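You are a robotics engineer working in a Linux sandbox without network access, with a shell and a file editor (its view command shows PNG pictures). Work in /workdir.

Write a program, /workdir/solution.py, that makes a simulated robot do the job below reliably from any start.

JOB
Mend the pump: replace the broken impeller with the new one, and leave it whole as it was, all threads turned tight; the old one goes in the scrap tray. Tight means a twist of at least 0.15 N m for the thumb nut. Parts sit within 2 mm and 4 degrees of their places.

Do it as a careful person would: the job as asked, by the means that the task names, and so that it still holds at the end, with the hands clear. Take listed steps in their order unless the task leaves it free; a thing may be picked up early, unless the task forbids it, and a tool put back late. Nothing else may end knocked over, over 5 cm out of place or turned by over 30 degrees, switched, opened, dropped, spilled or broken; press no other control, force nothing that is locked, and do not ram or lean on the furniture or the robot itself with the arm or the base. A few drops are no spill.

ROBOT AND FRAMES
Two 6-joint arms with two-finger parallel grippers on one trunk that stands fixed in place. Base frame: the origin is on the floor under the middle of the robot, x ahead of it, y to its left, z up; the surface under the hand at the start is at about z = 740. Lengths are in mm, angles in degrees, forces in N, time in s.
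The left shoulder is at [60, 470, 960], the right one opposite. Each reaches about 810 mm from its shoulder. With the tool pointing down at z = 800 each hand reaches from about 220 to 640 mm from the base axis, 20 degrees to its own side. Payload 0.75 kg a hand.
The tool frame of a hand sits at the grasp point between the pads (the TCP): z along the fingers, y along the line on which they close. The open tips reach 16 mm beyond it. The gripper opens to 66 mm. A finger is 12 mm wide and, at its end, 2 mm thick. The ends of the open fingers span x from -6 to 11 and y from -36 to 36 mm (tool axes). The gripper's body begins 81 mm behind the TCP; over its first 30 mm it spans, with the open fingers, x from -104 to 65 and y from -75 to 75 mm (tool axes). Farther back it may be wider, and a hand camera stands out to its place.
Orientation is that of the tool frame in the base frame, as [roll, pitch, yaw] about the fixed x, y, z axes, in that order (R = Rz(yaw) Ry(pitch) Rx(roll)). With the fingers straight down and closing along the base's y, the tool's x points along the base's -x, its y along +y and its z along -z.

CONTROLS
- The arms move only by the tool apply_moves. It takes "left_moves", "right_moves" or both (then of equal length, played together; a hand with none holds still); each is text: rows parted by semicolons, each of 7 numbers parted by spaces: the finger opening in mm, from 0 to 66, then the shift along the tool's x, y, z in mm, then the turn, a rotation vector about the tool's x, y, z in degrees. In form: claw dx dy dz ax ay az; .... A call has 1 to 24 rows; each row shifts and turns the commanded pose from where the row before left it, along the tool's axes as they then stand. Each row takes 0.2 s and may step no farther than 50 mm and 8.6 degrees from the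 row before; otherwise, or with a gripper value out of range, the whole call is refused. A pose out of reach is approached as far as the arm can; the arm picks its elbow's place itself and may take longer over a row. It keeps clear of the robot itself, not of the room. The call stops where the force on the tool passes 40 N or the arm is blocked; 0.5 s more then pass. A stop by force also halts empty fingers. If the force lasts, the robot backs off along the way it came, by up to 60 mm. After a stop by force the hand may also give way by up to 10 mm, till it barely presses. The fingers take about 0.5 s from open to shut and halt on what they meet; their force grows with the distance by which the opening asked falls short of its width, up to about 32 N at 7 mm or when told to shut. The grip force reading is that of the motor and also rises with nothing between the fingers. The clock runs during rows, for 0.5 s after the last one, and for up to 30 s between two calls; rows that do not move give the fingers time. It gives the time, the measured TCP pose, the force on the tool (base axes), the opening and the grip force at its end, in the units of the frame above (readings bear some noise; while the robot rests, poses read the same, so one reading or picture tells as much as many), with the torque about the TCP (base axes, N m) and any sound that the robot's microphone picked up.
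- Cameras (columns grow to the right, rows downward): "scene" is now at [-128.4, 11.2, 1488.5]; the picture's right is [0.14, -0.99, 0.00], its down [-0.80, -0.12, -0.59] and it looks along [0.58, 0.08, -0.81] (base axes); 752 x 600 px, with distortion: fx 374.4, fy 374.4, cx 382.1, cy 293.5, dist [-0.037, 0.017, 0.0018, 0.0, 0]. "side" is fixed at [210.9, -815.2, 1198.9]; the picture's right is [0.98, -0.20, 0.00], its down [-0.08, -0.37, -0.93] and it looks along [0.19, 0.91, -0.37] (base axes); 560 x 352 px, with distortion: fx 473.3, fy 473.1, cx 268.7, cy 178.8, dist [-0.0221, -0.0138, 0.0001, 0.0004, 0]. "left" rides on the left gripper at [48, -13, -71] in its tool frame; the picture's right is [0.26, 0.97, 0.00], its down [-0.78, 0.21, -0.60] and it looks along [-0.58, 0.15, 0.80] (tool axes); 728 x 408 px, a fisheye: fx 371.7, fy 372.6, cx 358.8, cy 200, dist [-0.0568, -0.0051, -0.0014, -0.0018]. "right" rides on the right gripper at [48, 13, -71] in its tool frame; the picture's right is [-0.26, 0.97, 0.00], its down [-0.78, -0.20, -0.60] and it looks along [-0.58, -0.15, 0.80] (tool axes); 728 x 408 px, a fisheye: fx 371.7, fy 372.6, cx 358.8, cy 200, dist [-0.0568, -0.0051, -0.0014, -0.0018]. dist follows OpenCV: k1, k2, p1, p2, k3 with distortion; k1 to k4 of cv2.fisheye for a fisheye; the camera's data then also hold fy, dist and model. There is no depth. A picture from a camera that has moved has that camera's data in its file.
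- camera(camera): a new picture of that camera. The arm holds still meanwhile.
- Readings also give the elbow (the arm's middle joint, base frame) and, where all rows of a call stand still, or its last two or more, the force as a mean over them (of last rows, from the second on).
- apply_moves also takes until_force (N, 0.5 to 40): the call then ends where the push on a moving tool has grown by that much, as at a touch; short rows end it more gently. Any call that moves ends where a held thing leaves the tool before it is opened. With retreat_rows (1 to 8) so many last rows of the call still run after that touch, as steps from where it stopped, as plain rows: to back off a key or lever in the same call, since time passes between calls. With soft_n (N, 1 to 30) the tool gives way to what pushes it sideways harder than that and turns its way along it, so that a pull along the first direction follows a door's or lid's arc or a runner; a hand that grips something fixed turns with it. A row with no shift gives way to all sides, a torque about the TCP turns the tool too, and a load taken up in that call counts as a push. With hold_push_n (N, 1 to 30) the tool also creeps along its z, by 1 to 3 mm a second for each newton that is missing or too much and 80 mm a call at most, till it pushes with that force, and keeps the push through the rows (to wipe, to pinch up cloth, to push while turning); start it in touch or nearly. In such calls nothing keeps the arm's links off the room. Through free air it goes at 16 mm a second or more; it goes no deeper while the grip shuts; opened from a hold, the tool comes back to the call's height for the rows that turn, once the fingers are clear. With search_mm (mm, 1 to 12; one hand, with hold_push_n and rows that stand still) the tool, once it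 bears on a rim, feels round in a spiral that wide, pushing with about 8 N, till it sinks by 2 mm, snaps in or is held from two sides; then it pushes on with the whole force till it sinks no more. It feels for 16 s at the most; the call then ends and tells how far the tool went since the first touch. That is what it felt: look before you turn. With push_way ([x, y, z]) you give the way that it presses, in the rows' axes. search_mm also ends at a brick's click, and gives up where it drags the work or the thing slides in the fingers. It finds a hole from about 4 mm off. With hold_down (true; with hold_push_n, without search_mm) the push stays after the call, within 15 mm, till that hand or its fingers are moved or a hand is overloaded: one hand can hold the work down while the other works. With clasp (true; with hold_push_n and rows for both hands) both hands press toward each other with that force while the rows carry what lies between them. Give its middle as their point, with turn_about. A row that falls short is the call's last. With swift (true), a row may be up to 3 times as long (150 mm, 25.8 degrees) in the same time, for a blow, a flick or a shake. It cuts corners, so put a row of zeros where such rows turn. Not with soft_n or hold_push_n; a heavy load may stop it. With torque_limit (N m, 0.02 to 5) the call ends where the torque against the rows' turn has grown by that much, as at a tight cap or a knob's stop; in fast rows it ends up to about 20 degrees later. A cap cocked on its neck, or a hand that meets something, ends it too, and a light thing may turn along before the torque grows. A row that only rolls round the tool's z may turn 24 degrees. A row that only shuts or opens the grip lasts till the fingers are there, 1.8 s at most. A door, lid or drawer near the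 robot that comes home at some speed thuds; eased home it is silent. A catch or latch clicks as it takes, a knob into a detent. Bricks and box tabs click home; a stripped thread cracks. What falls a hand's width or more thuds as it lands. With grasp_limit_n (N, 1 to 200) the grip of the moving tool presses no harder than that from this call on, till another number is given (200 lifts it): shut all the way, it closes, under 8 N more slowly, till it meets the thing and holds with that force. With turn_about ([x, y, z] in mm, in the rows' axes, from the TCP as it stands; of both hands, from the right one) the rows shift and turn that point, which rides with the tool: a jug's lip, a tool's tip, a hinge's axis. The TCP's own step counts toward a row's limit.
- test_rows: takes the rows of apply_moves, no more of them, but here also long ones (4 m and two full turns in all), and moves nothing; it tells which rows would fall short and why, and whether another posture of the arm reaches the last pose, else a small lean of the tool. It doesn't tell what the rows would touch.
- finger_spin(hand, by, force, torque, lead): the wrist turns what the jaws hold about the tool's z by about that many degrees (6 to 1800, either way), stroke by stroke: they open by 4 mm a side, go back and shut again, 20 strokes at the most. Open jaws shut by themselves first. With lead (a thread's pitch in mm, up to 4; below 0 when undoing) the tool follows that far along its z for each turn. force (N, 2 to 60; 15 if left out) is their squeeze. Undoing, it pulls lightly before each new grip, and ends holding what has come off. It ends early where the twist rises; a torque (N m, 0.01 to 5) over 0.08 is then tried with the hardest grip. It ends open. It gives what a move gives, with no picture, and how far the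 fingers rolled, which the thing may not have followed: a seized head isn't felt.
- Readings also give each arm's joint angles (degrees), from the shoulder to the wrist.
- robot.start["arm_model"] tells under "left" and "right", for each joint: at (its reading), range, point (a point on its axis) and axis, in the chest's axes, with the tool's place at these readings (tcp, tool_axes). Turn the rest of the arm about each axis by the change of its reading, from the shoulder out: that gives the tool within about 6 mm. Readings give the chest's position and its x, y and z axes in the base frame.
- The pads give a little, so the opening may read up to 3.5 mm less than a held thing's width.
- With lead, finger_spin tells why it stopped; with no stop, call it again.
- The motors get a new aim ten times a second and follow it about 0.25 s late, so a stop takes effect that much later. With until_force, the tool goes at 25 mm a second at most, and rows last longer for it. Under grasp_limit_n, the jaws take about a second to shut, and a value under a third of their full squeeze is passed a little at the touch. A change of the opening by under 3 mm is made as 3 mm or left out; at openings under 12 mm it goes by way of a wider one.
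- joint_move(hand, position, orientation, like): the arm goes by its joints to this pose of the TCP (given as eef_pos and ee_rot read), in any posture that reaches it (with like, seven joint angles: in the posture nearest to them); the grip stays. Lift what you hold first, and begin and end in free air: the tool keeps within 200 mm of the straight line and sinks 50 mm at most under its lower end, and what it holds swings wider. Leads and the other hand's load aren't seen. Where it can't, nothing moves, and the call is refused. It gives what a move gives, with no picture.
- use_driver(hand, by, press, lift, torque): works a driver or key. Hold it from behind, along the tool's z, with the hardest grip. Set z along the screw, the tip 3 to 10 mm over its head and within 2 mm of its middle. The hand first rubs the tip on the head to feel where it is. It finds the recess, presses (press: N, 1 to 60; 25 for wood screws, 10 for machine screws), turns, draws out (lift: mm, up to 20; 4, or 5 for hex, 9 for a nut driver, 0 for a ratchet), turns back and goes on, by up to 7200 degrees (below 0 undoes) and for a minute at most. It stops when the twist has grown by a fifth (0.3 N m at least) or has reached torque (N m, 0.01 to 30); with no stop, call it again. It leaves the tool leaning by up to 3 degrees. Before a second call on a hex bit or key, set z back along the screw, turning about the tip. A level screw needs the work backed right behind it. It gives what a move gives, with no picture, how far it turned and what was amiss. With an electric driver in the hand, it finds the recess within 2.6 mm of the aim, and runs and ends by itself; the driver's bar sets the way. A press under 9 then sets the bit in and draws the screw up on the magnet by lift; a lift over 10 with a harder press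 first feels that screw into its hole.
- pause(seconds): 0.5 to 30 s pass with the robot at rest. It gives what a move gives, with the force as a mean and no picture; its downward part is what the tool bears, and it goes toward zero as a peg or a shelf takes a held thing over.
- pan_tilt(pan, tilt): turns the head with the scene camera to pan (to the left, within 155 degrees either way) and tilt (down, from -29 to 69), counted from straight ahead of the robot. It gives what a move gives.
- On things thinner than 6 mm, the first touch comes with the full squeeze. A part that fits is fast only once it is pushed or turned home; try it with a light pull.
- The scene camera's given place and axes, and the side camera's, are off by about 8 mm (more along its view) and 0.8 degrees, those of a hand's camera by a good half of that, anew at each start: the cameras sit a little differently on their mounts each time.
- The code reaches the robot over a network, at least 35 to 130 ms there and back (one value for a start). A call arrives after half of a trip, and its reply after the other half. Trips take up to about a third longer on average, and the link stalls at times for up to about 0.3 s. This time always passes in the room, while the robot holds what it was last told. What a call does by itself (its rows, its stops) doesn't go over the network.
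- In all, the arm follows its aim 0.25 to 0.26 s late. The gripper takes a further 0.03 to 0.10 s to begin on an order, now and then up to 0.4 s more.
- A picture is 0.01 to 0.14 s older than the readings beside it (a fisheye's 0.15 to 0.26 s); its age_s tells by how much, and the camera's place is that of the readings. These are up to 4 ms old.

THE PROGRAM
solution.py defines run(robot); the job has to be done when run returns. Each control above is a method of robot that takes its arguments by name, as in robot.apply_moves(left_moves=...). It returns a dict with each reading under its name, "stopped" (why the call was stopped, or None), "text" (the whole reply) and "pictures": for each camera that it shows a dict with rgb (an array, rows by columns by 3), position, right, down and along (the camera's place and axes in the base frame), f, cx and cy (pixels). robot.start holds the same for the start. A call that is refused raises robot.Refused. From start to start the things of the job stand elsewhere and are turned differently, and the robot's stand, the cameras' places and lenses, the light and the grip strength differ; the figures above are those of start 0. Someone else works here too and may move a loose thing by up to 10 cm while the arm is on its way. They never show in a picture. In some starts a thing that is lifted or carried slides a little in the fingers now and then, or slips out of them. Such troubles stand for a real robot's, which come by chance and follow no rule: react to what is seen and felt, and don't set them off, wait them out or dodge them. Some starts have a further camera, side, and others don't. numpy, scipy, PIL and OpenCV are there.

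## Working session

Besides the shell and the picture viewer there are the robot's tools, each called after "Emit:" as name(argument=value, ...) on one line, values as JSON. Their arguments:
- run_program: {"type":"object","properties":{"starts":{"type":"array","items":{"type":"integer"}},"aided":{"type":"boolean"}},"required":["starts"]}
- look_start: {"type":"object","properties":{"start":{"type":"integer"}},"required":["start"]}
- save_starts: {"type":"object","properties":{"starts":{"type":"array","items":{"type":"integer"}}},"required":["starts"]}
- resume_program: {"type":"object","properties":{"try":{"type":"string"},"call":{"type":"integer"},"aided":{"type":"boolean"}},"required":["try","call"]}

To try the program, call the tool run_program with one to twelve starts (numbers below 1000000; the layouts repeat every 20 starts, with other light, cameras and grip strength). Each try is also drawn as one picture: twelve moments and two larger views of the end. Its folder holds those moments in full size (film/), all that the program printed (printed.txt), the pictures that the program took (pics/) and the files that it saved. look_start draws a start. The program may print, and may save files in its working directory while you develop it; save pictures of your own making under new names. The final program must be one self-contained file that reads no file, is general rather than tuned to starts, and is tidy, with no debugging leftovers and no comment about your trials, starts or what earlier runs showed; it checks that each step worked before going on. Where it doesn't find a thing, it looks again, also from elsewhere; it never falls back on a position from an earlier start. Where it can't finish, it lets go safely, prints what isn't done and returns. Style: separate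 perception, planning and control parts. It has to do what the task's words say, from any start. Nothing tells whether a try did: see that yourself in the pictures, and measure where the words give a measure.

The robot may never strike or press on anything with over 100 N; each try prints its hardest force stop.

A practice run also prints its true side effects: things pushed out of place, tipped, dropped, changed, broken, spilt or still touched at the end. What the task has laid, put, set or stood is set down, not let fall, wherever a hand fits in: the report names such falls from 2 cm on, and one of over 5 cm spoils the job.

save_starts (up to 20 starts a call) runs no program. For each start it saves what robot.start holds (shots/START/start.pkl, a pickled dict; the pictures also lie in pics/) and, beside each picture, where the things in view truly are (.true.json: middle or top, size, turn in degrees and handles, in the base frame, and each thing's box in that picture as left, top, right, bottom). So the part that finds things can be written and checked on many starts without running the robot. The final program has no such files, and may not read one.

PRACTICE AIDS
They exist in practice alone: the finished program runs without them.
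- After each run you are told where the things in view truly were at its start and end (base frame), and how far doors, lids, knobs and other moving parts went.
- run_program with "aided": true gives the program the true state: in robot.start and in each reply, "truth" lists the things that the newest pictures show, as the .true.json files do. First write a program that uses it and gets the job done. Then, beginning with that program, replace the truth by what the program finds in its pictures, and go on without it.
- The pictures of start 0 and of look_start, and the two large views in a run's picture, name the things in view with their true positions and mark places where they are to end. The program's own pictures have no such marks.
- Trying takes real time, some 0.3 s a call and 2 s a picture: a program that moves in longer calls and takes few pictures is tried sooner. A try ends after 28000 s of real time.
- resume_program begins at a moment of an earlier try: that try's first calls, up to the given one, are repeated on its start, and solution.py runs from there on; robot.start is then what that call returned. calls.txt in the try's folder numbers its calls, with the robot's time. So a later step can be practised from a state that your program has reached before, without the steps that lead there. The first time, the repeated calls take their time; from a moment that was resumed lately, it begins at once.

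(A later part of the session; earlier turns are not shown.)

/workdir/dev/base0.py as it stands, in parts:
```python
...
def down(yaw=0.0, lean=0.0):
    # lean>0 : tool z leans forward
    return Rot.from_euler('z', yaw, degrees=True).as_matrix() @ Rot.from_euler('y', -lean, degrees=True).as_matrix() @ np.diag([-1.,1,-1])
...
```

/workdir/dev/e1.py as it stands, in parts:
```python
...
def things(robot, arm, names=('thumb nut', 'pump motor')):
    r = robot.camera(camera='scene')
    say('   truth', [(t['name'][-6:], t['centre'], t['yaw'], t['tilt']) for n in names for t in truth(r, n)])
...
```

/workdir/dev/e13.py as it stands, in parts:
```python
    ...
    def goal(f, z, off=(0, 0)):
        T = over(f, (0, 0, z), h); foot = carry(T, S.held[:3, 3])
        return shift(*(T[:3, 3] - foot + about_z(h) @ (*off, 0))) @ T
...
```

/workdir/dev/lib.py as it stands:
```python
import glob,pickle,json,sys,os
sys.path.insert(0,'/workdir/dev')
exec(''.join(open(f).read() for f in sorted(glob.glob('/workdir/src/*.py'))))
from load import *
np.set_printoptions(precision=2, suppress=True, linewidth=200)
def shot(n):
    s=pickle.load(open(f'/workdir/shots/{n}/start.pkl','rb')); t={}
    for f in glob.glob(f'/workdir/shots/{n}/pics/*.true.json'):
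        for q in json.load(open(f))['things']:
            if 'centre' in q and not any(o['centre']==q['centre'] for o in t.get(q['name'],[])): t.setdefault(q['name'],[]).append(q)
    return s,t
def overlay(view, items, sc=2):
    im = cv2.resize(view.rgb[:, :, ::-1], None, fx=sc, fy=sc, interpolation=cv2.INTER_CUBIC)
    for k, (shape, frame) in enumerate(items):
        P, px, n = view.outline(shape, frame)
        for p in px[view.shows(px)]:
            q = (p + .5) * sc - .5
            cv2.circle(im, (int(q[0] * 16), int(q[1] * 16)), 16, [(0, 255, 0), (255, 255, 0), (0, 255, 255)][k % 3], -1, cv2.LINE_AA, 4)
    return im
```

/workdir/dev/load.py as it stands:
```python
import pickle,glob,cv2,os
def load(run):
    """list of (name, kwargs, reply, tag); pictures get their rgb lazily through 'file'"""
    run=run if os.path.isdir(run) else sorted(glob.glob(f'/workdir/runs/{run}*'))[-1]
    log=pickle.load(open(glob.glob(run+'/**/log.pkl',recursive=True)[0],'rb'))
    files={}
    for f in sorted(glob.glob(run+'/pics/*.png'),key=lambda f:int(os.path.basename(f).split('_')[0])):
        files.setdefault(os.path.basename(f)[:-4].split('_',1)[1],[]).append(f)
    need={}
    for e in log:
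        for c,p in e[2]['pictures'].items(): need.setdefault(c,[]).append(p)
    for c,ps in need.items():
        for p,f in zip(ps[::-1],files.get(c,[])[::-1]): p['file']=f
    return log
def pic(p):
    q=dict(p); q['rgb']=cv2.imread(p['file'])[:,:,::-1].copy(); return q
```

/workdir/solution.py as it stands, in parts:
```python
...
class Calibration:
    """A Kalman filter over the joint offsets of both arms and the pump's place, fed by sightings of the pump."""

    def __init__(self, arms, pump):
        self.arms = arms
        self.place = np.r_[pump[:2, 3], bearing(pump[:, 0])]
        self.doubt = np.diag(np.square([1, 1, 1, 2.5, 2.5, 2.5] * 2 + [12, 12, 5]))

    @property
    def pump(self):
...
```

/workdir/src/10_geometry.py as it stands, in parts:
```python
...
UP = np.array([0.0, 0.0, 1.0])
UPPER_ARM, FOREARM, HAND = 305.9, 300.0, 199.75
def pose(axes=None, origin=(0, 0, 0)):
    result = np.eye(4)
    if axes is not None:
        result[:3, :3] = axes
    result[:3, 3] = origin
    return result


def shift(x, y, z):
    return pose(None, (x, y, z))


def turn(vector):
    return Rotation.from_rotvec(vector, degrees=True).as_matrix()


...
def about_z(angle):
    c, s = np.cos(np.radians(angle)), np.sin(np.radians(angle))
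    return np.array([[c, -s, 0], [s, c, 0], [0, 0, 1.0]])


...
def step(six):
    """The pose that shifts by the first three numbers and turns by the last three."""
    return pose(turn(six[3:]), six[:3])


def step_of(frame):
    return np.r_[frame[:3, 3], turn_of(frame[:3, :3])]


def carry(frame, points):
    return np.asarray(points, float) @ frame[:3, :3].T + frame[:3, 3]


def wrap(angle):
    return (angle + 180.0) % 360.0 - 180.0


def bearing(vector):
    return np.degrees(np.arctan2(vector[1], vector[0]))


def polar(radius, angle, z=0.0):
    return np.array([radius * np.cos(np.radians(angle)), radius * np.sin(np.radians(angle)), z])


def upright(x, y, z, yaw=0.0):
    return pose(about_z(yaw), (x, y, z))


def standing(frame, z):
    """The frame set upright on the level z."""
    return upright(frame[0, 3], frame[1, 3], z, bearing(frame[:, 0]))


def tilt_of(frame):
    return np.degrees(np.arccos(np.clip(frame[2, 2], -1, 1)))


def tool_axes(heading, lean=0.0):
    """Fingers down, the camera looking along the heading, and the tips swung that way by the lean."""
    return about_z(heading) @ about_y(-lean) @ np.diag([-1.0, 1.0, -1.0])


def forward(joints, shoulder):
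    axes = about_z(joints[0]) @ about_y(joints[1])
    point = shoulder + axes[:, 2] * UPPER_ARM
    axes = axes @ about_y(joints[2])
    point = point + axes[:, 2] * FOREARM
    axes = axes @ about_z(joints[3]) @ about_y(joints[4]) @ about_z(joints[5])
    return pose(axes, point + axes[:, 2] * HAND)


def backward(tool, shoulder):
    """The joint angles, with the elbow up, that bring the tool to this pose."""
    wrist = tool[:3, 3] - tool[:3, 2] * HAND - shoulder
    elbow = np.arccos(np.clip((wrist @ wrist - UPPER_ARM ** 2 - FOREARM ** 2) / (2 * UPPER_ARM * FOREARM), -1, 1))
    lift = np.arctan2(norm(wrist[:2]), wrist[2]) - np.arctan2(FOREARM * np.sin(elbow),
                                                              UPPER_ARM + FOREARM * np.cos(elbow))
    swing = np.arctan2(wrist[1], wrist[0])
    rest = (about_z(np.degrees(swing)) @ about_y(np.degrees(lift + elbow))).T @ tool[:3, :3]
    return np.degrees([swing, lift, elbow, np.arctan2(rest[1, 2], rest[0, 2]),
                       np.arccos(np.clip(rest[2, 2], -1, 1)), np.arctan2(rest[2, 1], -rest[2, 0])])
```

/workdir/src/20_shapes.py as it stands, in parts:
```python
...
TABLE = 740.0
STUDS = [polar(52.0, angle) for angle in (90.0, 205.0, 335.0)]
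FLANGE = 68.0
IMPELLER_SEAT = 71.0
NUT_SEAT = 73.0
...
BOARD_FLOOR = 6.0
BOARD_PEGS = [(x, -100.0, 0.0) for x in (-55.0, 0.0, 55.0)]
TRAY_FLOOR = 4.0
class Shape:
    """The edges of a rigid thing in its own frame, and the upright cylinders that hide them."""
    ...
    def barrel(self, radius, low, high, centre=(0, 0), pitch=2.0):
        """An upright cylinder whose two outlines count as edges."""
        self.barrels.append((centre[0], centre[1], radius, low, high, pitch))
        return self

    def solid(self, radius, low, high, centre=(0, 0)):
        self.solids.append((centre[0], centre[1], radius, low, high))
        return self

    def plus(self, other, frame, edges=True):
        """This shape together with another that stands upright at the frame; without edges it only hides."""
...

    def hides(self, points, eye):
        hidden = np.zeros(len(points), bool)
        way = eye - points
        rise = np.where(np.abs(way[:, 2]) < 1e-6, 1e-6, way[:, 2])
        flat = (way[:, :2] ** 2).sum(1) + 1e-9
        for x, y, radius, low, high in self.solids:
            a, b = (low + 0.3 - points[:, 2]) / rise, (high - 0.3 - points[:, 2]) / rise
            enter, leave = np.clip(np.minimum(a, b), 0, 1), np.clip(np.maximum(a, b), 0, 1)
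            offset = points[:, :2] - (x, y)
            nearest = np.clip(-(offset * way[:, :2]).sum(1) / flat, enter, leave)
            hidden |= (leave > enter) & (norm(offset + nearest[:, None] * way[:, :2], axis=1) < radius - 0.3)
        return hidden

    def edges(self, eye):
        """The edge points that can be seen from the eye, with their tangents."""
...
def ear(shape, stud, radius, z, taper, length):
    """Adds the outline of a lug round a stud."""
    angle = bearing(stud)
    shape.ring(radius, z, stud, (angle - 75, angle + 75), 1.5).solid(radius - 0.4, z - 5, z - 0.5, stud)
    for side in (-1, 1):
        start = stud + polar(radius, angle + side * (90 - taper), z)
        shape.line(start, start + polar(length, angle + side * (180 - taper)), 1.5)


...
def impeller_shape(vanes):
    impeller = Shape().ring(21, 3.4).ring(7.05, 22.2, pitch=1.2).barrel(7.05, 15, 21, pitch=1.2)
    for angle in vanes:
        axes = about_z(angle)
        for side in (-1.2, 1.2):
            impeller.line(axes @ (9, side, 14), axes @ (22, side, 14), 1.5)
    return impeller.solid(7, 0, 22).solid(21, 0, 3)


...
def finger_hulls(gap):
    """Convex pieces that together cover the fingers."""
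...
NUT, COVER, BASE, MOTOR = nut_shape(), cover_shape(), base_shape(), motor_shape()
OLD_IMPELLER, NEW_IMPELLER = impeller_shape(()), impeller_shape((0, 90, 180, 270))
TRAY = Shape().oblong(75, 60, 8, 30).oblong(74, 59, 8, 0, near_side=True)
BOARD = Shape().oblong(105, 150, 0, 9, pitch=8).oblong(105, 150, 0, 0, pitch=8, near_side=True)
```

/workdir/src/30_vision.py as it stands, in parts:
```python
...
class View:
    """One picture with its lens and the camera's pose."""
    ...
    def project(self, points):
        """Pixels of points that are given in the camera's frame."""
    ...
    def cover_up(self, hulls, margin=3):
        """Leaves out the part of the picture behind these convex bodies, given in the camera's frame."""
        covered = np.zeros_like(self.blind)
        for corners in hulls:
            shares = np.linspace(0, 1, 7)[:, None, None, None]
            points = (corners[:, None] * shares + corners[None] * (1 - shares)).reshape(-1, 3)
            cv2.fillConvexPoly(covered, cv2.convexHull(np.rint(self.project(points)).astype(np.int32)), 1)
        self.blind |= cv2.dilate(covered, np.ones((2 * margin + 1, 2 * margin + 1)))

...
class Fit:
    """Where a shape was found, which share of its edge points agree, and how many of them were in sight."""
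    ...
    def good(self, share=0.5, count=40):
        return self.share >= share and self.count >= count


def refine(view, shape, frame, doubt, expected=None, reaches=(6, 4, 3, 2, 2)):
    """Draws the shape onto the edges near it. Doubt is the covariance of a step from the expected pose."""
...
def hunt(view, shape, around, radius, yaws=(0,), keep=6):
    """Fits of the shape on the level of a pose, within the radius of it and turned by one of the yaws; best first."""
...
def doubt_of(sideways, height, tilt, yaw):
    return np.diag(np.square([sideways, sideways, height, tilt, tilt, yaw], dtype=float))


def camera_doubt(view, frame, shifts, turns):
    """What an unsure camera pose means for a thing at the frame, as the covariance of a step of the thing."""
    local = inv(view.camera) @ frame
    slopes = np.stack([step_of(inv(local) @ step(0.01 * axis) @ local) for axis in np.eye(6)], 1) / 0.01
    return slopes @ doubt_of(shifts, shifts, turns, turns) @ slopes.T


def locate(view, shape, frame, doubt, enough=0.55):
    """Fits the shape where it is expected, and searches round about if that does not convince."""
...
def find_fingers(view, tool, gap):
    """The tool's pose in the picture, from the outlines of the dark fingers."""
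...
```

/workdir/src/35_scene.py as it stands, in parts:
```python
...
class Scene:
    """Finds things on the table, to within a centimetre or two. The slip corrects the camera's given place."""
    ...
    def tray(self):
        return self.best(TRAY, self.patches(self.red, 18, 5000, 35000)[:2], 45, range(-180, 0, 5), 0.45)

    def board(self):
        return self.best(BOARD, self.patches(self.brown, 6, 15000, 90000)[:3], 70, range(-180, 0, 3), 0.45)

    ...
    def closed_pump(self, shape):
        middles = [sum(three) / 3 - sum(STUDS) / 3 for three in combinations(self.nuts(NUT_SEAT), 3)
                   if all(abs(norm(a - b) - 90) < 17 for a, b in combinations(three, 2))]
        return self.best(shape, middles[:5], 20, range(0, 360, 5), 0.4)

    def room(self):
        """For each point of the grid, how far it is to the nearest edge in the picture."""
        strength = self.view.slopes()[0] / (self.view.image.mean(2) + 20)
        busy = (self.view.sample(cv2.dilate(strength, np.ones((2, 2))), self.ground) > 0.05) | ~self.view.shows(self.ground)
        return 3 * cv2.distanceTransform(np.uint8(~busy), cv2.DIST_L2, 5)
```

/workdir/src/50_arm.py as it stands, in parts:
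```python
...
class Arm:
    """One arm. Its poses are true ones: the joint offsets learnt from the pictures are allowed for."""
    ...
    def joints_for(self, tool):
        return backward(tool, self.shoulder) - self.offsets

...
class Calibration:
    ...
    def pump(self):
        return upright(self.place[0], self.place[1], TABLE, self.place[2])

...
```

```bash
cd /workdir && mkdir -p old && cp -r src old/src_v0 && python3 - <<'E'
import re
def sub(path, a, b):
    s=open(path).read(); assert a in s,(path,a); open(path,'w').write(s.replace(a,b,1))
sub('src/10_geometry.py','''    return np.degrees([swing, lift, elbow, np.arctan2(rest[1, 2], rest[0, 2]),
                       np.arccos(np.clip(rest[2, 2], -1, 1)), np.arctan2(rest[2, 1], -rest[2, 0])])
''','''    bend = 1.0 if rest[0, 2] >= 0 else -1.0
    return np.degrees([swing, lift, elbow, np.arctan2(bend * rest[1, 2], bend * rest[0, 2]),
                       bend * np.arccos(np.clip(rest[2, 2], -1, 1)), np.arctan2(bend * rest[2, 1], -bend * rest[2, 0])])
''')
sub('src/10_geometry.py','''def tilt_of(frame):''','''def raised(frame, by):
    return shift(0, 0, by) @ frame


def apart(first, second):
    """How far two poses are from each other, seen from above."""
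    return norm(first[:2, 3] - second[:2, 3])


def tilt_of(frame):''')
sub('src/10_geometry.py','''def forward(joints''','''def heading_of(tool):
    return bearing(tool[:, 1]) - 90.0


def forward(joints''')
sub('src/10_geometry.py','''def upright(x''','''def web(corners, count):
    """Points on all the lines between the corners."""
    shares = np.linspace(0, 1, count)[:, None]
    return np.vstack([a * shares + b * (1 - shares) for a, b in combinations(corners, 2)])


def upright(x''')
sub('src/30_vision.py','''            shares = np.linspace(0, 1, 7)[:, None, None, None]
            points = (corners[:, None] * shares + corners[None] * (1 - shares)).reshape(-1, 3)
            cv2.fillConvexPoly(covered, cv2.convexHull(np.rint(self.project(points)).astype(np.int32)), 1)
''','''            cv2.fillConvexPoly(covered, cv2.convexHull(np.rint(self.project(web(corners, 5))).astype(np.int32)), 1)
''')
sub('src/30_vision.py','''def camera_doubt(view, frame, shifts, turns):
    """What an unsure camera pose means for a thing at the frame, as the covariance of a step of the thing."""
    local = inv(view.camera) @ frame
    slopes = np.stack([step_of(inv(local) @ step(0.01 * axis) @ local) for axis in np.eye(6)], 1) / 0.01
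    return slopes @ doubt_of(shifts, shifts, turns, turns) @ slopes.T
''','''def passed_on(doubt, source, frame):
    """What the doubt about a step of the source means for a thing at the frame that rides on it."""
    local = inv(source) @ frame
    slopes = np.stack([step_of(inv(local) @ step(0.01 * axis) @ local) for axis in np.eye(6)], 1) / 0.01
    return slopes @ doubt @ slopes.T
''')
sub('src/20_shapes.py','''    def hides(self''','''    def hulls(self):
        return [np.array([polar(radius + 1, angle, z) + (x, y, 0) for angle in range(0, 360, 30) for z in (low, high)])
                for x, y, radius, low, high in self.solids]

    def clearance(self, points):
        """How near the points come to the solids, which are taken to reach all the way down."""
        x, y, radius, _, high = np.array(self.solids).T
        beside, above = np.hypot(points[:, :1] - x, points[:, 1:2] - y) - radius, points[:, 2:] - high
        return np.where((beside > 0) & (above > 0), np.hypot(beside, above), np.maximum(beside, above)).min()

    def hides(self''')
sub('src/20_shapes.py','''.solid(radius - 0.4, z - 5, z - 0.5, stud)
''','''.solid(radius - 0.4, z - 5, z - 0.5, stud)
    shape.solid(radius, z - 5, z - 0.5, 0.78 * stud)
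''')
sub('src/20_shapes.py','''    return impeller.solid(7, 0, 22).solid(21, 0, 3)
''','''    return impeller.solid(7, 0, 22).solid(21, 0, 3)
''')
E
cat > src/40_plan.py <<'E'
# ======================================================================================================
# Planning: what lies where, how to hold a part, and where to lay it aside
# ======================================================================================================

PINCH = np.array([1.0, 0.0, 10.0])
EASY_STRETCH, FULL_STRETCH = 580.0, 590.0
STROKE_OPENING = 34.0
RELAY_COST = 14.0


class Part:
    """A loose part: how it is gripped, where it belongs on the pump, and where it is.

    Pinch is the height of the grip over its foot, and mouth the height at which the foot meets its stud or shaft.
    """

    def __init__(self, name, shape, seat, pinch, width, opening, squeeze, radius, mouth, period):
        self.name, self.shape, self.seat = name, shape, seat
        self.pinch, self.width, self.opening, self.squeeze = pinch, width, opening, squeeze
        self.radius, self.mouth, self.period = radius, mouth, period
        self.height = max(solid[4] for solid in shape.solids)
        self.mounted = True
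        self.frame = None
        self.arm = self.held = None

    @property
    def lying(self):
        return not self.mounted and self.arm is None and self.frame is not None

    @property
    def yaws(self):
        return np.arange(0, self.period, 12) if self.period else (0,)

    def doubt(self, sideways, height, tilt, yaw):
        return doubt_of(sideways, height, tilt, yaw if self.period else 0.01)


class Bench:
    """What is known of the things on the table."""

    def __init__(self):
        self.nuts = [Part("thumb nut", NUT, shift(*stud + NUT_SEAT * UP), 31.5, 23.0, 38, 24, 12, 88, 0)
                     for stud in STUDS]
        self.cover = Part("cover", COVER, shift(0, 0, FLANGE), 47.0, 33.5, 58, 200, 68, 88, 360)
        seat = shift(0, 0, IMPELLER_SEAT)
        self.old = Part("broken impeller", OLD_IMPELLER, seat, 20.5, 12.5, 30, 200, 24, 84, 0)
        self.new = Part("new impeller", NEW_IMPELLER, seat, 20.5, 12.5, 30, 200, 24, 84, 90)
        self.new.mounted = False
        self.parts = self.nuts + [self.cover, self.old, self.new]
        self.pump = self.board = self.tray = self.room = None

    def pump_shape(self, unsure=None):
        """The pump as it now looks. The unsure part only hides things."""
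        shape = BASE if self.cover.mounted else MOTOR
        for part in self.nuts + [self.cover] if self.cover.mounted else (self.old, self.new):
            if part.mounted:
                shape = shape.plus(part.shape, part.seat, edges=part is not unsure)
            elif part in self.nuts:
                shape = shape.plus(STUD, part.seat)
        return shape

    def obstacles(self, but):
        shape = Shape().plus(MOTOR, self.pump, edges=False)
        for part in self.parts:
            if part is not but and (part.mounted or part.lying):
                shape = shape.plus(part.shape, self.place_of(part), edges=False)
        return shape

    def place_of(self, part):
        return self.pump @ part.seat if part.mounted else part.frame

    def top(self):
        return TABLE + (FLANGE + self.cover.height if self.cover.mounted else IMPELLER_SEAT + self.old.height)

    def level(self, point):
        """The height of the surface at this point."""
        if outside(self.board, point, 105, 150) < 0:
            return TABLE + BOARD_FLOOR
        return TABLE + (TRAY_FLOOR if outside(self.tray, point, 75, 60) < 0 else 0.0)

    def crowding(self, part, points, taken):
        """By how much the part, stood at each point, would lack room to its neighbours and to edges."""
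        on_board = carry(inv(self.board), points)
        gaps = [np.abs(outside(self.board, points, 105, 150)) - 14, outside(self.tray, points, 75, 60) - 16,
                outside(self.pump, points, 75, 65) - 10, 100 - on_board[:, 0] * 0 + on_board[:, 0],
                560 - on_board[:, 0], 165 - np.abs(on_board[:, 1])]
        gaps += [norm((on_board - peg)[:, :2], axis=1) - 16 for peg in BOARD_PEGS]
        others = [(other, other.frame) for other in self.parts if other.lying and other is not part]
        gaps += [norm(points[:, :2] - frame[:2, 3], axis=1) - other.radius - 34 for other, frame in others + taken]
        return np.maximum(0, part.radius - np.min(gaps, axis=0))


def outside(frame, points, half_x, half_y):
    """How far the points lie outside an oblong; inside it, the value is negative."""
    return (np.abs(carry(inv(frame), points)[..., :2]) - (half_x, half_y)).max(-1)


def grasp(point, heading, lean):
    return pose(tool_axes(heading, lean), point) @ shift(*-PINCH)


def stretch(arm, tool):
    return norm(carry(tool, (0, 0, -HAND)) - arm.shoulder)


def lean_for(arm, point, heading):
    """The least lean of the hand that brings the point within easy reach."""
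    leans = np.radians(np.arange(46))[:, None]
    wrists = point + (HAND + PINCH[2]) * (np.cos(leans) * UP - np.sin(leans) * polar(1, heading))
    reached = norm(wrists - arm.shoulder, axis=1) <= EASY_STRETCH
    return float(reached.argmax()) if reached.any() else 90.0


def within_reach(arm, tool):
    """The pose, leaned farther if the arm would be overstretched."""
    across = polar(1, bearing(tool[:3, 3] - arm.shoulder) - 90)
    for lean in range(40):
        leaned = pose(turn(lean * across) @ tool[:3, :3], tool[:3, 3])
        if stretch(arm, leaned) <= FULL_STRETCH:
            break
    return leaned


def viewpoint(arm, point, depth, swing=0.0):
    """A pose from which the hand's camera has the point in clear view, about this far beyond the fingers."""
    heading = bearing(point - arm.shoulder) + swing
    for lean in range(0, 40, 2):
        tool = pose(tool_axes(heading, lean), point) @ shift(0.36 * (depth - 60), 0, -depth)
        if stretch(arm, tool) <= EASY_STRETCH - 10:
            break
    return tool


def hand_points(gap):
    """Points on the outside of the fingers, the gripper's body and its camera."""
    body = [(x, y, -81) for x in np.linspace(-104, 65, 9) for y in np.linspace(-75, 75, 8)]
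    camera = [(x, y, -54) for x in (45, 68) for y in np.linspace(-38, 38, 6)]
    return np.vstack([web(hull, 7) for hull in finger_hulls(gap)] + [body, camera])


class Hold:
    """A way for an arm to hold a part: the hand's heading and lean, and how awkward that is."""

    def __init__(self, arm, heading, lean, cost):
        self.arm, self.heading, self.lean, self.cost = arm, heading, lean, cost

    def tool(self, part, frame):
        return grasp(carry(frame, part.pinch * UP), self.heading, self.lean)


def plan_hold(bench, arm, part, frame, least_lean=0.0, headings=None, rise=0.0):
    """The easiest hold of the part at the frame that also allows lifting it by the rise."""
    point = carry(frame, part.pinch * UP)
    azimuth = bearing(point - arm.shoulder)
    obstacles, hand = bench.obstacles(part), hand_points(part.opening)
    holds = []
    for heading in azimuth + np.arange(-90, 91, 10) if headings is None else headings:
        lean = max(least_lean, lean_for(arm, point + rise * UP, heading))
        tool = grasp(point, heading, lean)
        joints, clearance = backward(tool, arm.shoulder), obstacles.clearance(carry(tool, hand))
        cost = lean + 0.02 * abs(wrap(heading - azimuth)) + max(0, abs(joints[5]) - 130) + max(0, 20 - joints[4])
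        holds.append(Hold(arm, heading, lean, cost + 0.5 * max(0, 12 - clearance) + 4 * max(0, 3 - clearance)))
    return min(holds, key=lambda hold: hold.cost)


def plan_transfer(bench, arm, part, source, goal):
    """The hold in which to take the part, so that the same grip can bring it to the goal."""
    yaw = bearing(source[:, 0])
    if part is bench.cover and goal[2, 3] > TABLE + FLANGE:
        holds = []
        for offset in range(0, 360, 15):
            there = plan_hold(bench, arm, part, goal, headings=[bearing(goal[:, 0]) + offset])
            holds.append(plan_hold(bench, arm, part, source, there.lean, [yaw + offset]))
            holds[-1].cost += there.cost - there.lean
        return min(holds, key=lambda hold: hold.cost)
    there = plan_hold(bench, arm, part, goal)
    between_vanes = yaw + np.arange(45, 360, 90)[:, None] + (-15, 0, 15)
    hold = plan_hold(bench, arm, part, source, there.lean, between_vanes.ravel() if part is bench.new else None, 20)
    hold.cost += plan_hold(bench, arm, part, goal, hold.lean).cost - hold.lean
    return hold


def plan_spot(bench, part, arms, lean=0.0, taken=()):
    """The best free place to stand the part, within reach of these arms, and how far it falls short of ideal."""
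    points = GRID[::2, ::2].reshape(-1, 3)
    from_pump = norm(points - bench.pump[:3, 3], axis=1)
    costs = 3 * bench.crowding(part, points, list(taken)) + 0.5 * np.maximum(0, 150 - from_pump) + 0.01 * from_pump
    costs += 0.25 * np.maximum(0, part.radius + 12 - bench.room[::2, ::2].ravel())
    farthest = EASY_STRETCH - 12 + HAND * np.sin(np.radians(lean))
    for arm in arms:
        radius = norm(points[:, :2] - arm.shoulder[:2], axis=1)
        costs += 0.3 * np.maximum(0, radius - farthest) + 0.2 * np.maximum(0, 290 + 9 * lean - radius)
    point = points[costs.argmin()]
    return shift(point[0], point[1], bench.level(point)), costs.min()


def plan_sweep(bench, nut, arm, tool):
    """The angles of the last joint between which the fingers clear the pump and still sit well on the nut."""
    obstacles, hand = bench.obstacles(nut), hand_points(STROKE_OPENING)
    middle = arm.joints_for(tool)[5]
    ends = []
    for way in (-5, 5):
        roll = 0
        while abs(middle + roll + way) < 163:
            rolled = tool @ pose(about_z(roll + way))
            if abs(roll) >= 20 and (obstacles.clearance(carry(rolled, hand)) < 1.5 or abs(rolled[2, 1]) > 0.22):
                break
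            roll += way
        ends.append(middle + roll)
    return ends


E
python3 - <<'E'
s=open('/workdir/src/20_shapes.py').read()
s=s.replace('''TRAY = Shape()''','''STUD = Shape().barrel(2.4, 2, 13, pitch=0.8)
TRAY = Shape()''',1); open('/workdir/src/20_shapes.py','w').write(s)
s=open('/workdir/src/40_plan.py').read()
s=s.replace("100 - on_board[:, 0] * 0 + on_board[:, 0]","100 + on_board[:, 0]"); open('/workdir/src/40_plan.py','w').write(s)
E
cat > /tmp/b.py <<'E'
import sys,time,types; sys.path.insert(0,'/workdir/dev')
from lib import *
for n in range(20):
    s,t=shot(n); rb=types.SimpleNamespace(start=s); arms=[Arm(rb,'left'),Arm(rb,'right')]
    B=Bench(); m=t['pump motor'][0]; B.pump=upright(*m['centre'][:2],TABLE,m['yaw']); o=''; t0=time.time()
    for nut in B.nuts:
        F=B.place_of(nut); h=min((plan_hold(B,a,nut,F) for a in arms),key=lambda h:h.cost); T=h.tool(nut,F); sw=plan_sweep(B,nut,h.arm,T)
        o+=' | %s dh%4.0f lean %2.0f cost %4.1f cl %4.1f sw %4.0f %4.0f'%(h.arm.side[0],wrap(h.heading-bearing(F[:3,3]-h.arm.shoulder)),h.lean,h.cost,B.obstacles(nut).clearance(carry(T,hand_points(34))),*sw)
    print('%2d'%n,o,'%.1f'%(time.time()-t0))
E
python3 /tmp/b.py
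```

```text
 0  | l dh  70 lean  0 cost  1.4 cl 12.3 sw -160  160 | l dh   0 lean  0 cost  0.0 cl 13.7 sw -160  160 | r dh  10 lean  0 cost  0.2 cl 13.3 sw -160  160 0.5
 1  | l dh  70 lean  0 cost  1.4 cl 11.6 sw -160  160 | l dh   0 lean  0 cost  0.0 cl 12.9 sw -160  160 | r dh  10 lean  0 cost  0.2 cl 13.6 sw -160  160 0.4
 2  | r dh -20 lean 12 cost 12.6 cl 11.1 sw  -17   73 | r dh  80 lean  0 cost  1.6 cl 12.1 sw -160  160 | r dh  20 lean  0 cost  0.6 cl 11.6 sw -160  160 0.3
 3  | r dh -70 lean  0 cost  1.4 cl 11.8 sw -160  160 | r dh  40 lean  0 cost  0.8 cl 11.9 sw -160  160 | r dh   0 lean  0 cost  0.0 cl 14.4 sw -160  160 0.4
 4  | r dh -30 lean 10 cost 10.6 cl 11.8 sw   -7   78 | l dh   0 lean  2 cost  2.0 cl 15.9 sw -160  160 | r dh  20 lean  0 cost  0.4 cl 13.8 sw -160  160 0.3
 5  | r dh -60 lean  5 cost  7.4 cl  9.4 sw   22  127 | r dh  30 lean 12 cost 12.6 cl 11.4 sw  -84    6 | r dh   0 lean  0 cost  0.0 cl 13.4 sw -160  160 0.3
 6  | l dh  60 lean  0 cost  1.5 cl 11.0 sw -160  160 | l dh   0 lean  0 cost  0.0 cl 15.2 sw -160  160 | l dh -40 lean  0 cost  0.8 cl 12.2 sw -160  160 0.4
 7  | r dh -30 lean 10 cost 10.8 cl 11.0 sw   -2   83 | l dh   0 lean  2 cost  2.0 cl 16.6 sw -160  160 | r dh  10 lean  0 cost  0.2 cl 12.0 sw -160  160 0.3
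 8  | r dh -60 lean  0 cost  1.2 cl 11.7 sw -160  160 | l dh   0 lean  0 cost  0.0 cl 13.0 sw -160  160 | r dh   0 lean  0 cost  0.0 cl 16.0 sw -160  160 0.4
 9  | r dh -50 lean  0 cost  1.2 cl 11.1 sw -160  160 | r dh  50 lean  0 cost  1.0 cl 12.1 sw -160  160 | r dh   0 lean  0 cost  0.0 cl 15.2 sw -160  160 0.4
10  | l dh  20 lean 18 cost 19.6 cl  9.3 sw  -69    1 | l dh -20 lean  0 cost  0.4 cl 14.1 sw -160  160 | r dh   0 lean  3 cost  3.0 cl 15.9 sw -160  160 0.6
11  | r dh  10 lean 21 cost 21.2 cl 12.9 sw  -48   22 | r dh -40 lean  0 cost  0.8 cl 12.9 sw -160  160 | r dh  20 lean  5 cost  9.8 cl  3.5 sw -161  159 0.6
12  | r dh -50 lean  0 cost  1.0 cl 12.0 sw -160  160 | r dh  50 lean  0 cost  1.2 cl 11.1 sw -160  160 | r dh   0 lean  0 cost  0.0 cl 14.1 sw -160  160 0.4
13  | l dh  10 lean  8 cost  8.4 cl 11.2 sw  -56   24 | l dh -40 lean  0 cost  0.8 cl 13.5 sw -160  160 | l dh  70 lean  0 cost  1.4 cl 12.2 sw -160  160 0.3
14  | l dh  20 lean  6 cost  7.1 cl 10.2 sw  -71   14 | l dh -20 lean  0 cost  0.4 cl 12.3 sw -160  160 | l dh -80 lean  0 cost  1.6 cl 11.9 sw -160  160 0.3
15  | l dh -10 lean  8 cost 15.8 cl  2.3 sw -159  161 | l dh   0 lean  0 cost  0.0 cl 12.2 sw -160  160 | r dh  30 lean  4 cost  4.6 cl 11.9 sw -161  159 0.5
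16  | r dh -30 lean  0 cost  0.6 cl 12.0 sw -160  160 | r dh  70 lean  0 cost  1.7 cl 10.9 sw -160  160 | r dh  20 lean  0 cost  0.4 cl 13.0 sw -160  160 0.6
17  | r dh -20 lean  0 cost  0.4 cl 12.0 sw -160  160 | l dh  10 lean  0 cost  0.3 cl 11.7 sw -160  160 | r dh  30 lean  0 cost  0.6 cl 12.6 sw -160  160 0.6
18  | l dh  30 lean  0 cost  0.7 cl 11.3 sw -160  160 | l dh -20 lean  0 cost  0.4 cl 13.9 sw -160  160 | l dh -70 lean  0 cost  1.4 cl 11.7 sw -160  160 0.5
19  | l dh  70 lean  0 cost  1.6 cl 11.1 sw -160  160 | l dh   0 lean  0 cost  0.0 cl 12.4 sw -160  160 | r dh  10 lean  0 cost  0.2 cl 12.2 sw -160  160 0.4
```

```bash
cd /workdir && sed -i 's/^STROKE_OPENING = 34.0/STROKE_OPENING = 33.0/' src/40_plan.py && cat > src/50_arm.py <<'E'
# ======================================================================================================
# Control: the arms
# ======================================================================================================


class Trouble(Exception):
    """A step did not work."""


class Arm:
    """One arm. Its poses are true ones: the joint offsets learnt from the pictures are allowed for."""

    SIDE_RUN = np.array([3.0, 0, 0, 3.0, 0, 3.0])
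    FRICTION = np.array([0.15, 0.65, 0.5, 0.2, 0.2, 0.3])
    DOWNWARD = np.array([-1.0, 1, 1, -1, -1, -1])
    TRIM = np.array([-0.05, -0.55, 0.0, -0.2, -0.2, -0.3])

    def __init__(self, robot, side):
        self.robot, self.side = robot, side
        start = robot.start
        self.shoulder = np.array(start["chest position"]) + start["arm_model"][side]["point"][1]
        self.home = pose(tool_axes(0), (330, 400 if side == "left" else -400, 1020))
        self.offsets = np.array([0.0, -1.0, 1.5, 0.0, -1.5, 0.0])
        self.trim = self.TRIM.copy()
        self.take_readings(start)
        self.aim, self.wanted = self.read.copy(), self.joints
        self.claw = 66.0
        self.given_mount = inv(self.read) @ View(start["pictures"][side]).camera
        self.mount = self.given_mount

    def take_readings(self, reply):
        axes = Rotation.from_euler("xyz", reply[self.side + "_ee_rot"], degrees=True).as_matrix()
        self.read = pose(axes, reply[self.side + "_eef_pos"])
        self.gap = reply[self.side + "_finger_gap"]
        self.twist = axes[:, 2] @ reply[self.side + "_torque"]
        self.reply = reply

    @property
    def joints(self):
        return backward(self.read, self.shoulder)

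    @property
    def tool(self):
        return forward(self.joints + self.offsets, self.shoulder)

    def joints_for(self, tool):
        return backward(tool, self.shoulder) - self.offsets

    def halted(self, expected=False):
        """Whether the last call ended early, which leaves the command where the arm is."""
        early = bool(self.reply["stopped"]) or "out of reach" in self.reply["text"]
        if early:
            self.aim, self.wanted = self.read.copy(), self.joints
        if self.reply["stopped"] and not expected:
            raise Trouble(f"the {self.side} arm stopped: {self.reply['stopped']}")
        return early

    def play(self, rows, may_stop=False, **options):
        """Plays the rows and tells whether all of them ran."""
        for first in range(0, len(rows), 24):
            batch = np.round(rows[first:first + 24], 3)
            text = "; ".join(" ".join("%.3f" % value for value in row) for row in batch)
            self.take_readings(self.robot.apply_moves(**{self.side + "_moves": text}, **options))
            self.claw = batch[-1][0]
            if self.halted(may_stop):
                return False
            for row in batch:
                self.aim = self.aim @ step(row[1:])
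        return True

    def steer(self, commands, **options):
        """Leads the commanded pose through these joint angles."""
        rows, at = [], self.aim
        for command in commands:
            whole = step_of(inv(at) @ forward(command, self.shoulder))
            count = int(max(1, np.ceil(norm(whole[:3]) / 49), np.ceil(norm(whole[3:]) / 8.5)))
            stations = [at @ step(whole * k / count) for k in range(count + 1)]
            rows += [(self.claw, *step_of(inv(a) @ b)) for a, b in zip(stations, stations[1:])]
            at = stations[-1]
        return self.play(rows, **options)

    def jump(self, command):
        """Commands these joint angles outright, which also clears the drift that rows leave."""
        self.aim = forward(command, self.shoulder)
        self.take_readings(self.robot.joint_move(
            hand=self.side, position=self.aim[:3, 3].tolist(), like=list(self.reply[self.side + "_joint angles"]),
            orientation=Rotation.from_matrix(self.aim[:3, :3]).as_euler("xyz", degrees=True).tolist()))
        self.wanted = self.joints
        self.halted()

    def led(self, joints, way):
        """What to command so that joints that turn this way (-1 to 1) come to rest at these angles."""
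        return joints + self.trim + (way - self.DOWNWARD) * self.FRICTION

    def move(self, *tools, pace=40.0, **options):
        """Goes straight from pose to pose, leading each joint by its friction."""
        commands = []
        for tool in tools:
            at = forward(self.wanted + self.offsets, self.shoulder)
            whole = step_of(inv(at) @ tool)
            count = int(max(1, np.ceil(norm(whole[:3]) / pace), np.ceil(norm(whole[3:]) / 8)))
            for k in range(1, count + 1):
                before, self.wanted = self.wanted, self.joints_for(at @ step(whole * k / count))
                swing = (self.wanted - before) * count
                commands.append(self.led(self.wanted, np.clip(swing / (0.25, 0.25, 0.25, 2, 0.25, 1), -1, 1)))
        return self.steer(commands, **options)

    def sink(self, tool):
        """Goes on down to a pose below."""
        self.jump(self.joints_for(tool) + self.trim)

    def settle(self, tool, point=PINCH, within=1.0, height=22.0):
        """Comes down onto the pose till the given point of the hand rests on its goal.

        The joints stick and slip, so that small corrections fail; each attempt takes a whole new run-up.
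        """
        for attempt in range(10):
            aside = self.joints_for(within_reach(self, raised(tool, height + 20))) + self.SIDE_RUN
            self.move(raised(tool, height), forward(aside + self.offsets, self.shoulder), pace=15)
            self.sink(raised(tool, height))
            self.sink(tool)
            miss = norm((carry(self.tool, point) - carry(tool, point)) * (1, 1, 0.4))
            if miss < within * (1 + 0.08 * attempt):
                return
            self.trim += (self.joints_for(tool) - self.joints) * np.clip(miss / 2, 0.4, 1.0)
            self.trim = np.clip(self.trim, self.TRIM - 1.5, self.TRIM + 1.5)
        if miss > 2 + within:
            self.trim = self.TRIM.copy()
            raise Trouble(f"the {self.side} hand does not get to its place")

    def relax(self, share=1.0):
        """Takes the lead off the joints, so that they neither creep nor push."""
        self.wanted = self.joints
        self.steer([self.led(self.wanted, (1 - share) * self.DOWNWARD)])

    def grip(self, claw, **options):
        self.play([(claw, 0, 0, 0, 0, 0, 0)] * 2, **options)

    def roll(self, angle, claw, rate=23.9, lead=0.0, **options):
        """Sets the fingers, then rolls the hand, following a thread with this lead. Tells whether it got through."""
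        count = max(1, int(np.ceil(abs(angle) / rate)))
        rows = [(claw, 0, 0, 0, 0, 0, 0)] + [(claw, 0, 0, lead * angle / 360 / count, 0, 0, angle / count)] * count
        through = self.play(rows, **options)
        self.wanted = self.joints
        return through

    def roll_to(self, angle, claw):
        self.roll(angle - backward(self.aim, self.shoulder)[5], claw)

    def picture(self):
        self.take_readings(self.robot.pause(seconds=0.5))
        return View(self.robot.camera(camera=self.side)["pictures"][self.side])

    def look(self):
        view = self.picture()
        self.read = view.camera @ inv(self.given_mount)
        view.camera = self.tool @ self.mount
        view.cover_up([carry(inv(self.mount), hull) for hull in finger_hulls(self.gap)])
        return view

    def learn_mount(self):
        """Learns how the camera sits on the hand, and tells whether that worked."""
        view = self.picture()
        self.given_mount = inv(self.read) @ view.camera
        fit = find_fingers(view, self.read, self.gap)
        if fit.good(0.7, 80):
            self.mount = inv(fit.frame) @ view.camera
        return fit.good(0.7, 80)


E
cat > src/37_sight.py <<'E'
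# ======================================================================================================
# Perception: the parts as a hand's camera shows them
# ======================================================================================================


def see_pump(view, shape, expected, sure):
    """Fits the pump near its expected place, and failing that, farther round about."""
    near = passed_on(doubt_of(2, 2, 1, 1), view.camera, expected) + doubt_of(1.5, 1, 0.1, 1.5)
    fit = locate(view, shape, expected, near) if sure else Fit(expected)
    for radius in (35, 120):
        if fit.share < 0.45:
            guess = hunt(view, shape, expected, radius, range(-radius // 3, radius // 3 + 1, 6))[0].frame
            wide = passed_on(doubt_of(5, 5, 2.5, 2.5), view.camera, guess) + doubt_of(4, 2, 0.1, 3)
            fit = max(fit, locate(view, shape, guess, wide, 0.65), key=lambda fit: fit.share * fit.good(0))
    return fit


def see_standing(view, part, expected, radius):
    """Fits a part that stands upright within the radius of its expected place."""
    doubt = part.doubt(3, 1.5, 0.7, 4)
    fit = refine(view, part.shape, expected, doubt)
    if fit.share < 0.65 or radius > 10:
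        for guess in hunt(view, part.shape, expected, radius, part.yaws, 4)[:2]:
            fit = max(fit, locate(view, part.shape, guess.frame, doubt, 0.65), key=lambda fit: fit.share * fit.good(0))
    return fit


def see_held(view, part, tool):
    """Fits a part between the fingers, where it may have slid or swung along the pads."""
    expected = tool @ part.held
    for play in (1, 3):
        slides = np.diag(np.square([1.5 * play, 0.7, 1.5 * play, 1.2, 3 * play, 0.01]))
        doubt = passed_on(slides, tool @ shift(*PINCH), expected) + part.doubt(0.1, 0.1, 0.1, 2 * play)
        fit = locate(view, part.shape, expected, doubt, 0.7)
        if fit.good():
            break
    return fit


class Calibration:
    """A Kalman filter over the joint offsets of both arms and the pump's place, fed by sightings of the pump."""

    def __init__(self, arms):
        self.arms = arms
        self.doubt = np.diag(np.square([1, 1, 1, 2.5, 2.5, 2.5] * 2 + [12, 12, 5]))

    def forget_pump(self):
        self.doubt[12:, 12:] += np.diag(np.square([40, 40, 15]))

    def learn(self, arm, view, fit, pump):
        """Corrects the arms, the view and the fit, and gives the pump's new place."""
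        first = 6 * self.arms.index(arm)
        slots = np.r_[first:first + 6, 12:15]
        local, joints, middle = inv(view.camera) @ fit.frame, arm.joints, shift(0, 0, 100)

        def mismatch(state):
            seen = forward(joints + state[:6], arm.shoulder) @ arm.mount @ local
            return step_of(inv(upright(state[6], state[7], TABLE, state[8]) @ middle) @ seen @ middle)

        self.doubt += np.diag(np.square([0.03] * 12 + [0.5, 0.5, 0.3]))
        prior = np.r_[self.arms[0].offsets, self.arms[1].offsets, pump[:2, 3], bearing(pump[:, 0])]
        state = prior.copy()
        for attempt in range(4):
            error = mismatch(state[slots])
            slopes = np.zeros((6, 15))
            slopes[:, slots] = np.stack([mismatch(state[slots] + 0.01 * axis) - error for axis in np.eye(9)], 1) / 0.01
            weights = inv(slopes @ self.doubt @ slopes.T + doubt_of(1.0, 1.0, 0.35, 0.3) + fit.spread)
            if attempt == 0 and error @ weights @ error > 30:
                self.forget_pump()
                continue
            gain = self.doubt @ slopes.T @ weights
            state = prior - gain @ (error + slopes @ (prior - state))
        self.doubt -= gain @ slopes @ self.doubt
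        self.arms[0].offsets, self.arms[1].offsets = state[:6], state[6:12]
        view.camera = arm.tool @ arm.mount
        fit.frame = view.camera @ local
        return upright(state[12], state[13], TABLE, state[14])


E
cat > src/60_skills.py <<'E'
# ======================================================================================================
# Control: finding, taking, setting down and fitting parts
# ======================================================================================================


class Hands:
    """What the robot can do with a part. One arm works at a time while the other waits at home."""

    def __init__(self, robot):
        self.robot = robot
        self.arms = [Arm(robot, "left"), Arm(robot, "right")]
        self.bench = Bench()
        self.calibration = Calibration(self.arms)
        self.slip = np.zeros(3)

    def load_of(self, arm):
        return next((part for part in self.bench.parts if part.arm is arm), None)

    def travel(self, arm, goal):
        """Goes up, over everything that stands on the table, and down to the goal."""
        for other in self.arms:
            if other is not arm and goal is not arm.home:
                self.go_home(other)
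        load = self.load_of(arm)
        level = self.bench.top() + 22 + (load.pinch + 12 if load else 18)
        start, end = (within_reach(arm, raised(at, max(0, level - at[2, 3]))) for at in (arm.tool, goal))
        legs = [(start, 20), (end, 25 if load else 40)] if apart(start, end) > 12 else []
        for tool, pace in legs + [(within_reach(arm, goal), 20)]:
            if norm(step_of(inv(arm.tool) @ tool)) > 6:
                arm.move(tool, pace=pace)

    def go_home(self, arm):
        if norm((arm.tool - arm.home)[:3, 3]) > 40:
            self.travel(arm, arm.home)

    # Looking

    def scenes(self):
        """Pictures from the head with the arms out of the way, each from another angle."""
        for arm in self.arms:
            self.go_home(arm)
        yield Scene(self.robot.camera(camera="scene")["pictures"]["scene"], self.slip)
        for pan, tilt in ((18, 45), (-18, 45), (0, 52)):
            self.robot.pan_tilt(pan=pan, tilt=tilt)
            self.robot.pause(seconds=0.5)
            yield Scene(self.robot.camera(camera="scene")["pictures"]["scene"], self.slip)

    def survey(self):
        """Finds the board, the tray and the free room, and the pump if it is not yet known."""
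        bench = self.bench
        for scene in self.scenes():
            found = {"board": scene.board(), "tray": scene.tray()}
            if bench.pump is None:
                found["pump"] = scene.closed_pump(bench.pump_shape())
            vars(bench).update({name: frame for name, frame in found.items() if frame is not None})
            if all(getattr(bench, name) is not None for name in found):
                bench.room = scene.room()
                return scene
        raise Trouble("the pump, the board or the tray is not in sight")

    def sight_pump(self, arm, view=None, unsure=None, sure=True):
        """Where the pump stands as seen from this hand, just now."""
        bench, view = self.bench, view or arm.look()
        fit = see_pump(view, bench.pump_shape(unsure), bench.pump, sure)
        if not fit.good(0.4, 25):
            self.pump_lost = True
            raise Trouble("the pump is not where it was")
        bench.pump = self.calibration.learn(arm, view, fit, bench.pump)
        return fit.frame

    def find_pump(self):
        bench = self.bench
        for scene in self.scenes():
            fit = hunt(scene.view, bench.pump_shape(), bench.pump, 120, range(-45, 46, 5))[0]
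            if fit.good(0.4):
                bench.pump = standing(fit.frame, TABLE)
                return self.calibration.forget_pump()

    def calibrate(self, arm):
        """Learns how the camera sits and how far the joints are off, from three views of the pump."""
        for inward in (0, 120, 220):
            arm.move(shift(0, -np.sign(arm.shoulder[1]) * inward, 0) @ arm.home)
            if arm.learn_mount():
                break
        for depth, swing in ((160, 0), (120, 40), (120, -40)):
            self.travel(arm, viewpoint(arm, carry(self.bench.pump, 70 * UP), depth, swing))
            self.sight_pump(arm, sure=False)

    def sight_held(self, part):
        """Measures how the part sits in the fingers, and gives the picture with the part left out."""
        view = part.arm.look()
        fit = see_held(view, part, part.arm.tool)
        if abs(part.arm.gap - part.width) > 5 or not fit.good(0.4, 25):
            raise Trouble(f"the {part.name} does not sit in the fingers")
        part.held = inv(part.arm.tool) @ fit.frame
        view.cover_up([carry(inv(view.camera) @ fit.frame, hull) for hull in part.shape.hulls()])
        return view

    def sight_standing(self, arm, part, radius):
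        """Updates the place of a part that stands on the table, and tells whether it is there."""
        fit = see_standing(arm.look(), part, part.frame, radius)
        if fit.good():
            part.frame = standing(fit.frame, fit.frame[2, 3])
        return fit.good()

    def search(self, part):
        """Looks for a part with the head, and checks each likely place with a hand."""
        bench = self.bench
        last = part.frame if part.frame is not None else raised(bench.board, BOARD_FLOOR)
        for scene in self.scenes():
            for guess in scene.candidates(part, last, bench)[:3]:
                part.frame = standing(guess, bench.level(guess[:3, 3]))
                point = carry(part.frame, part.pinch * UP)
                arm = min(self.arms, key=lambda arm: norm(point - arm.shoulder))
                self.travel(arm, viewpoint(arm, point, 110))
                if self.sight_standing(arm, part, 35):
                    return
            for arm in self.arms:
                self.go_home(arm)
        part.frame = last
        raise Trouble(f"the {part.name} is nowhere to be seen")

    # Taking and setting down

    def take(self, part, hold):
        """Takes the part from the table or off the pump, and tells whether it was there."""
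        arm, bench = hold.arm, self.bench
        arm.claw = part.opening
        self.travel(arm, raised(hold.tool(part, bench.place_of(part)), 45))
        if part.mounted:
            self.sight_pump(arm, unsure=part if part in bench.nuts else None)
        else:
            planned = part.frame
            if not self.sight_standing(arm, part, 20):
                part.frame = planned
                self.search(part)
            if apart(part.frame, planned) > 20 or abs(wrap(bearing((inv(planned) @ part.frame)[:, 0]))) > 400:
                return False
        arm.settle(raised(hold.tool(part, bench.place_of(part)), 22), within=3)
        if part.mounted:
            frame = self.sight_pump(arm, unsure=part if part in bench.nuts else None) @ part.seat
        elif self.sight_standing(arm, part, 6):
            frame = part.frame
        else:
            return False
        arm.settle(hold.tool(part, frame))
        arm.relax(0.5)
        arm.grip(0, grasp_limit_n=part.squeeze)
        if abs(arm.gap - part.width) > 3:
            raise Trouble(f"the fingers did not close on the {part.name}")
        return True
E
python3 -c "
import ast;ast.parse(open('/workdir/src/60_skills.py').read())"
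```

```text
(no output)
```

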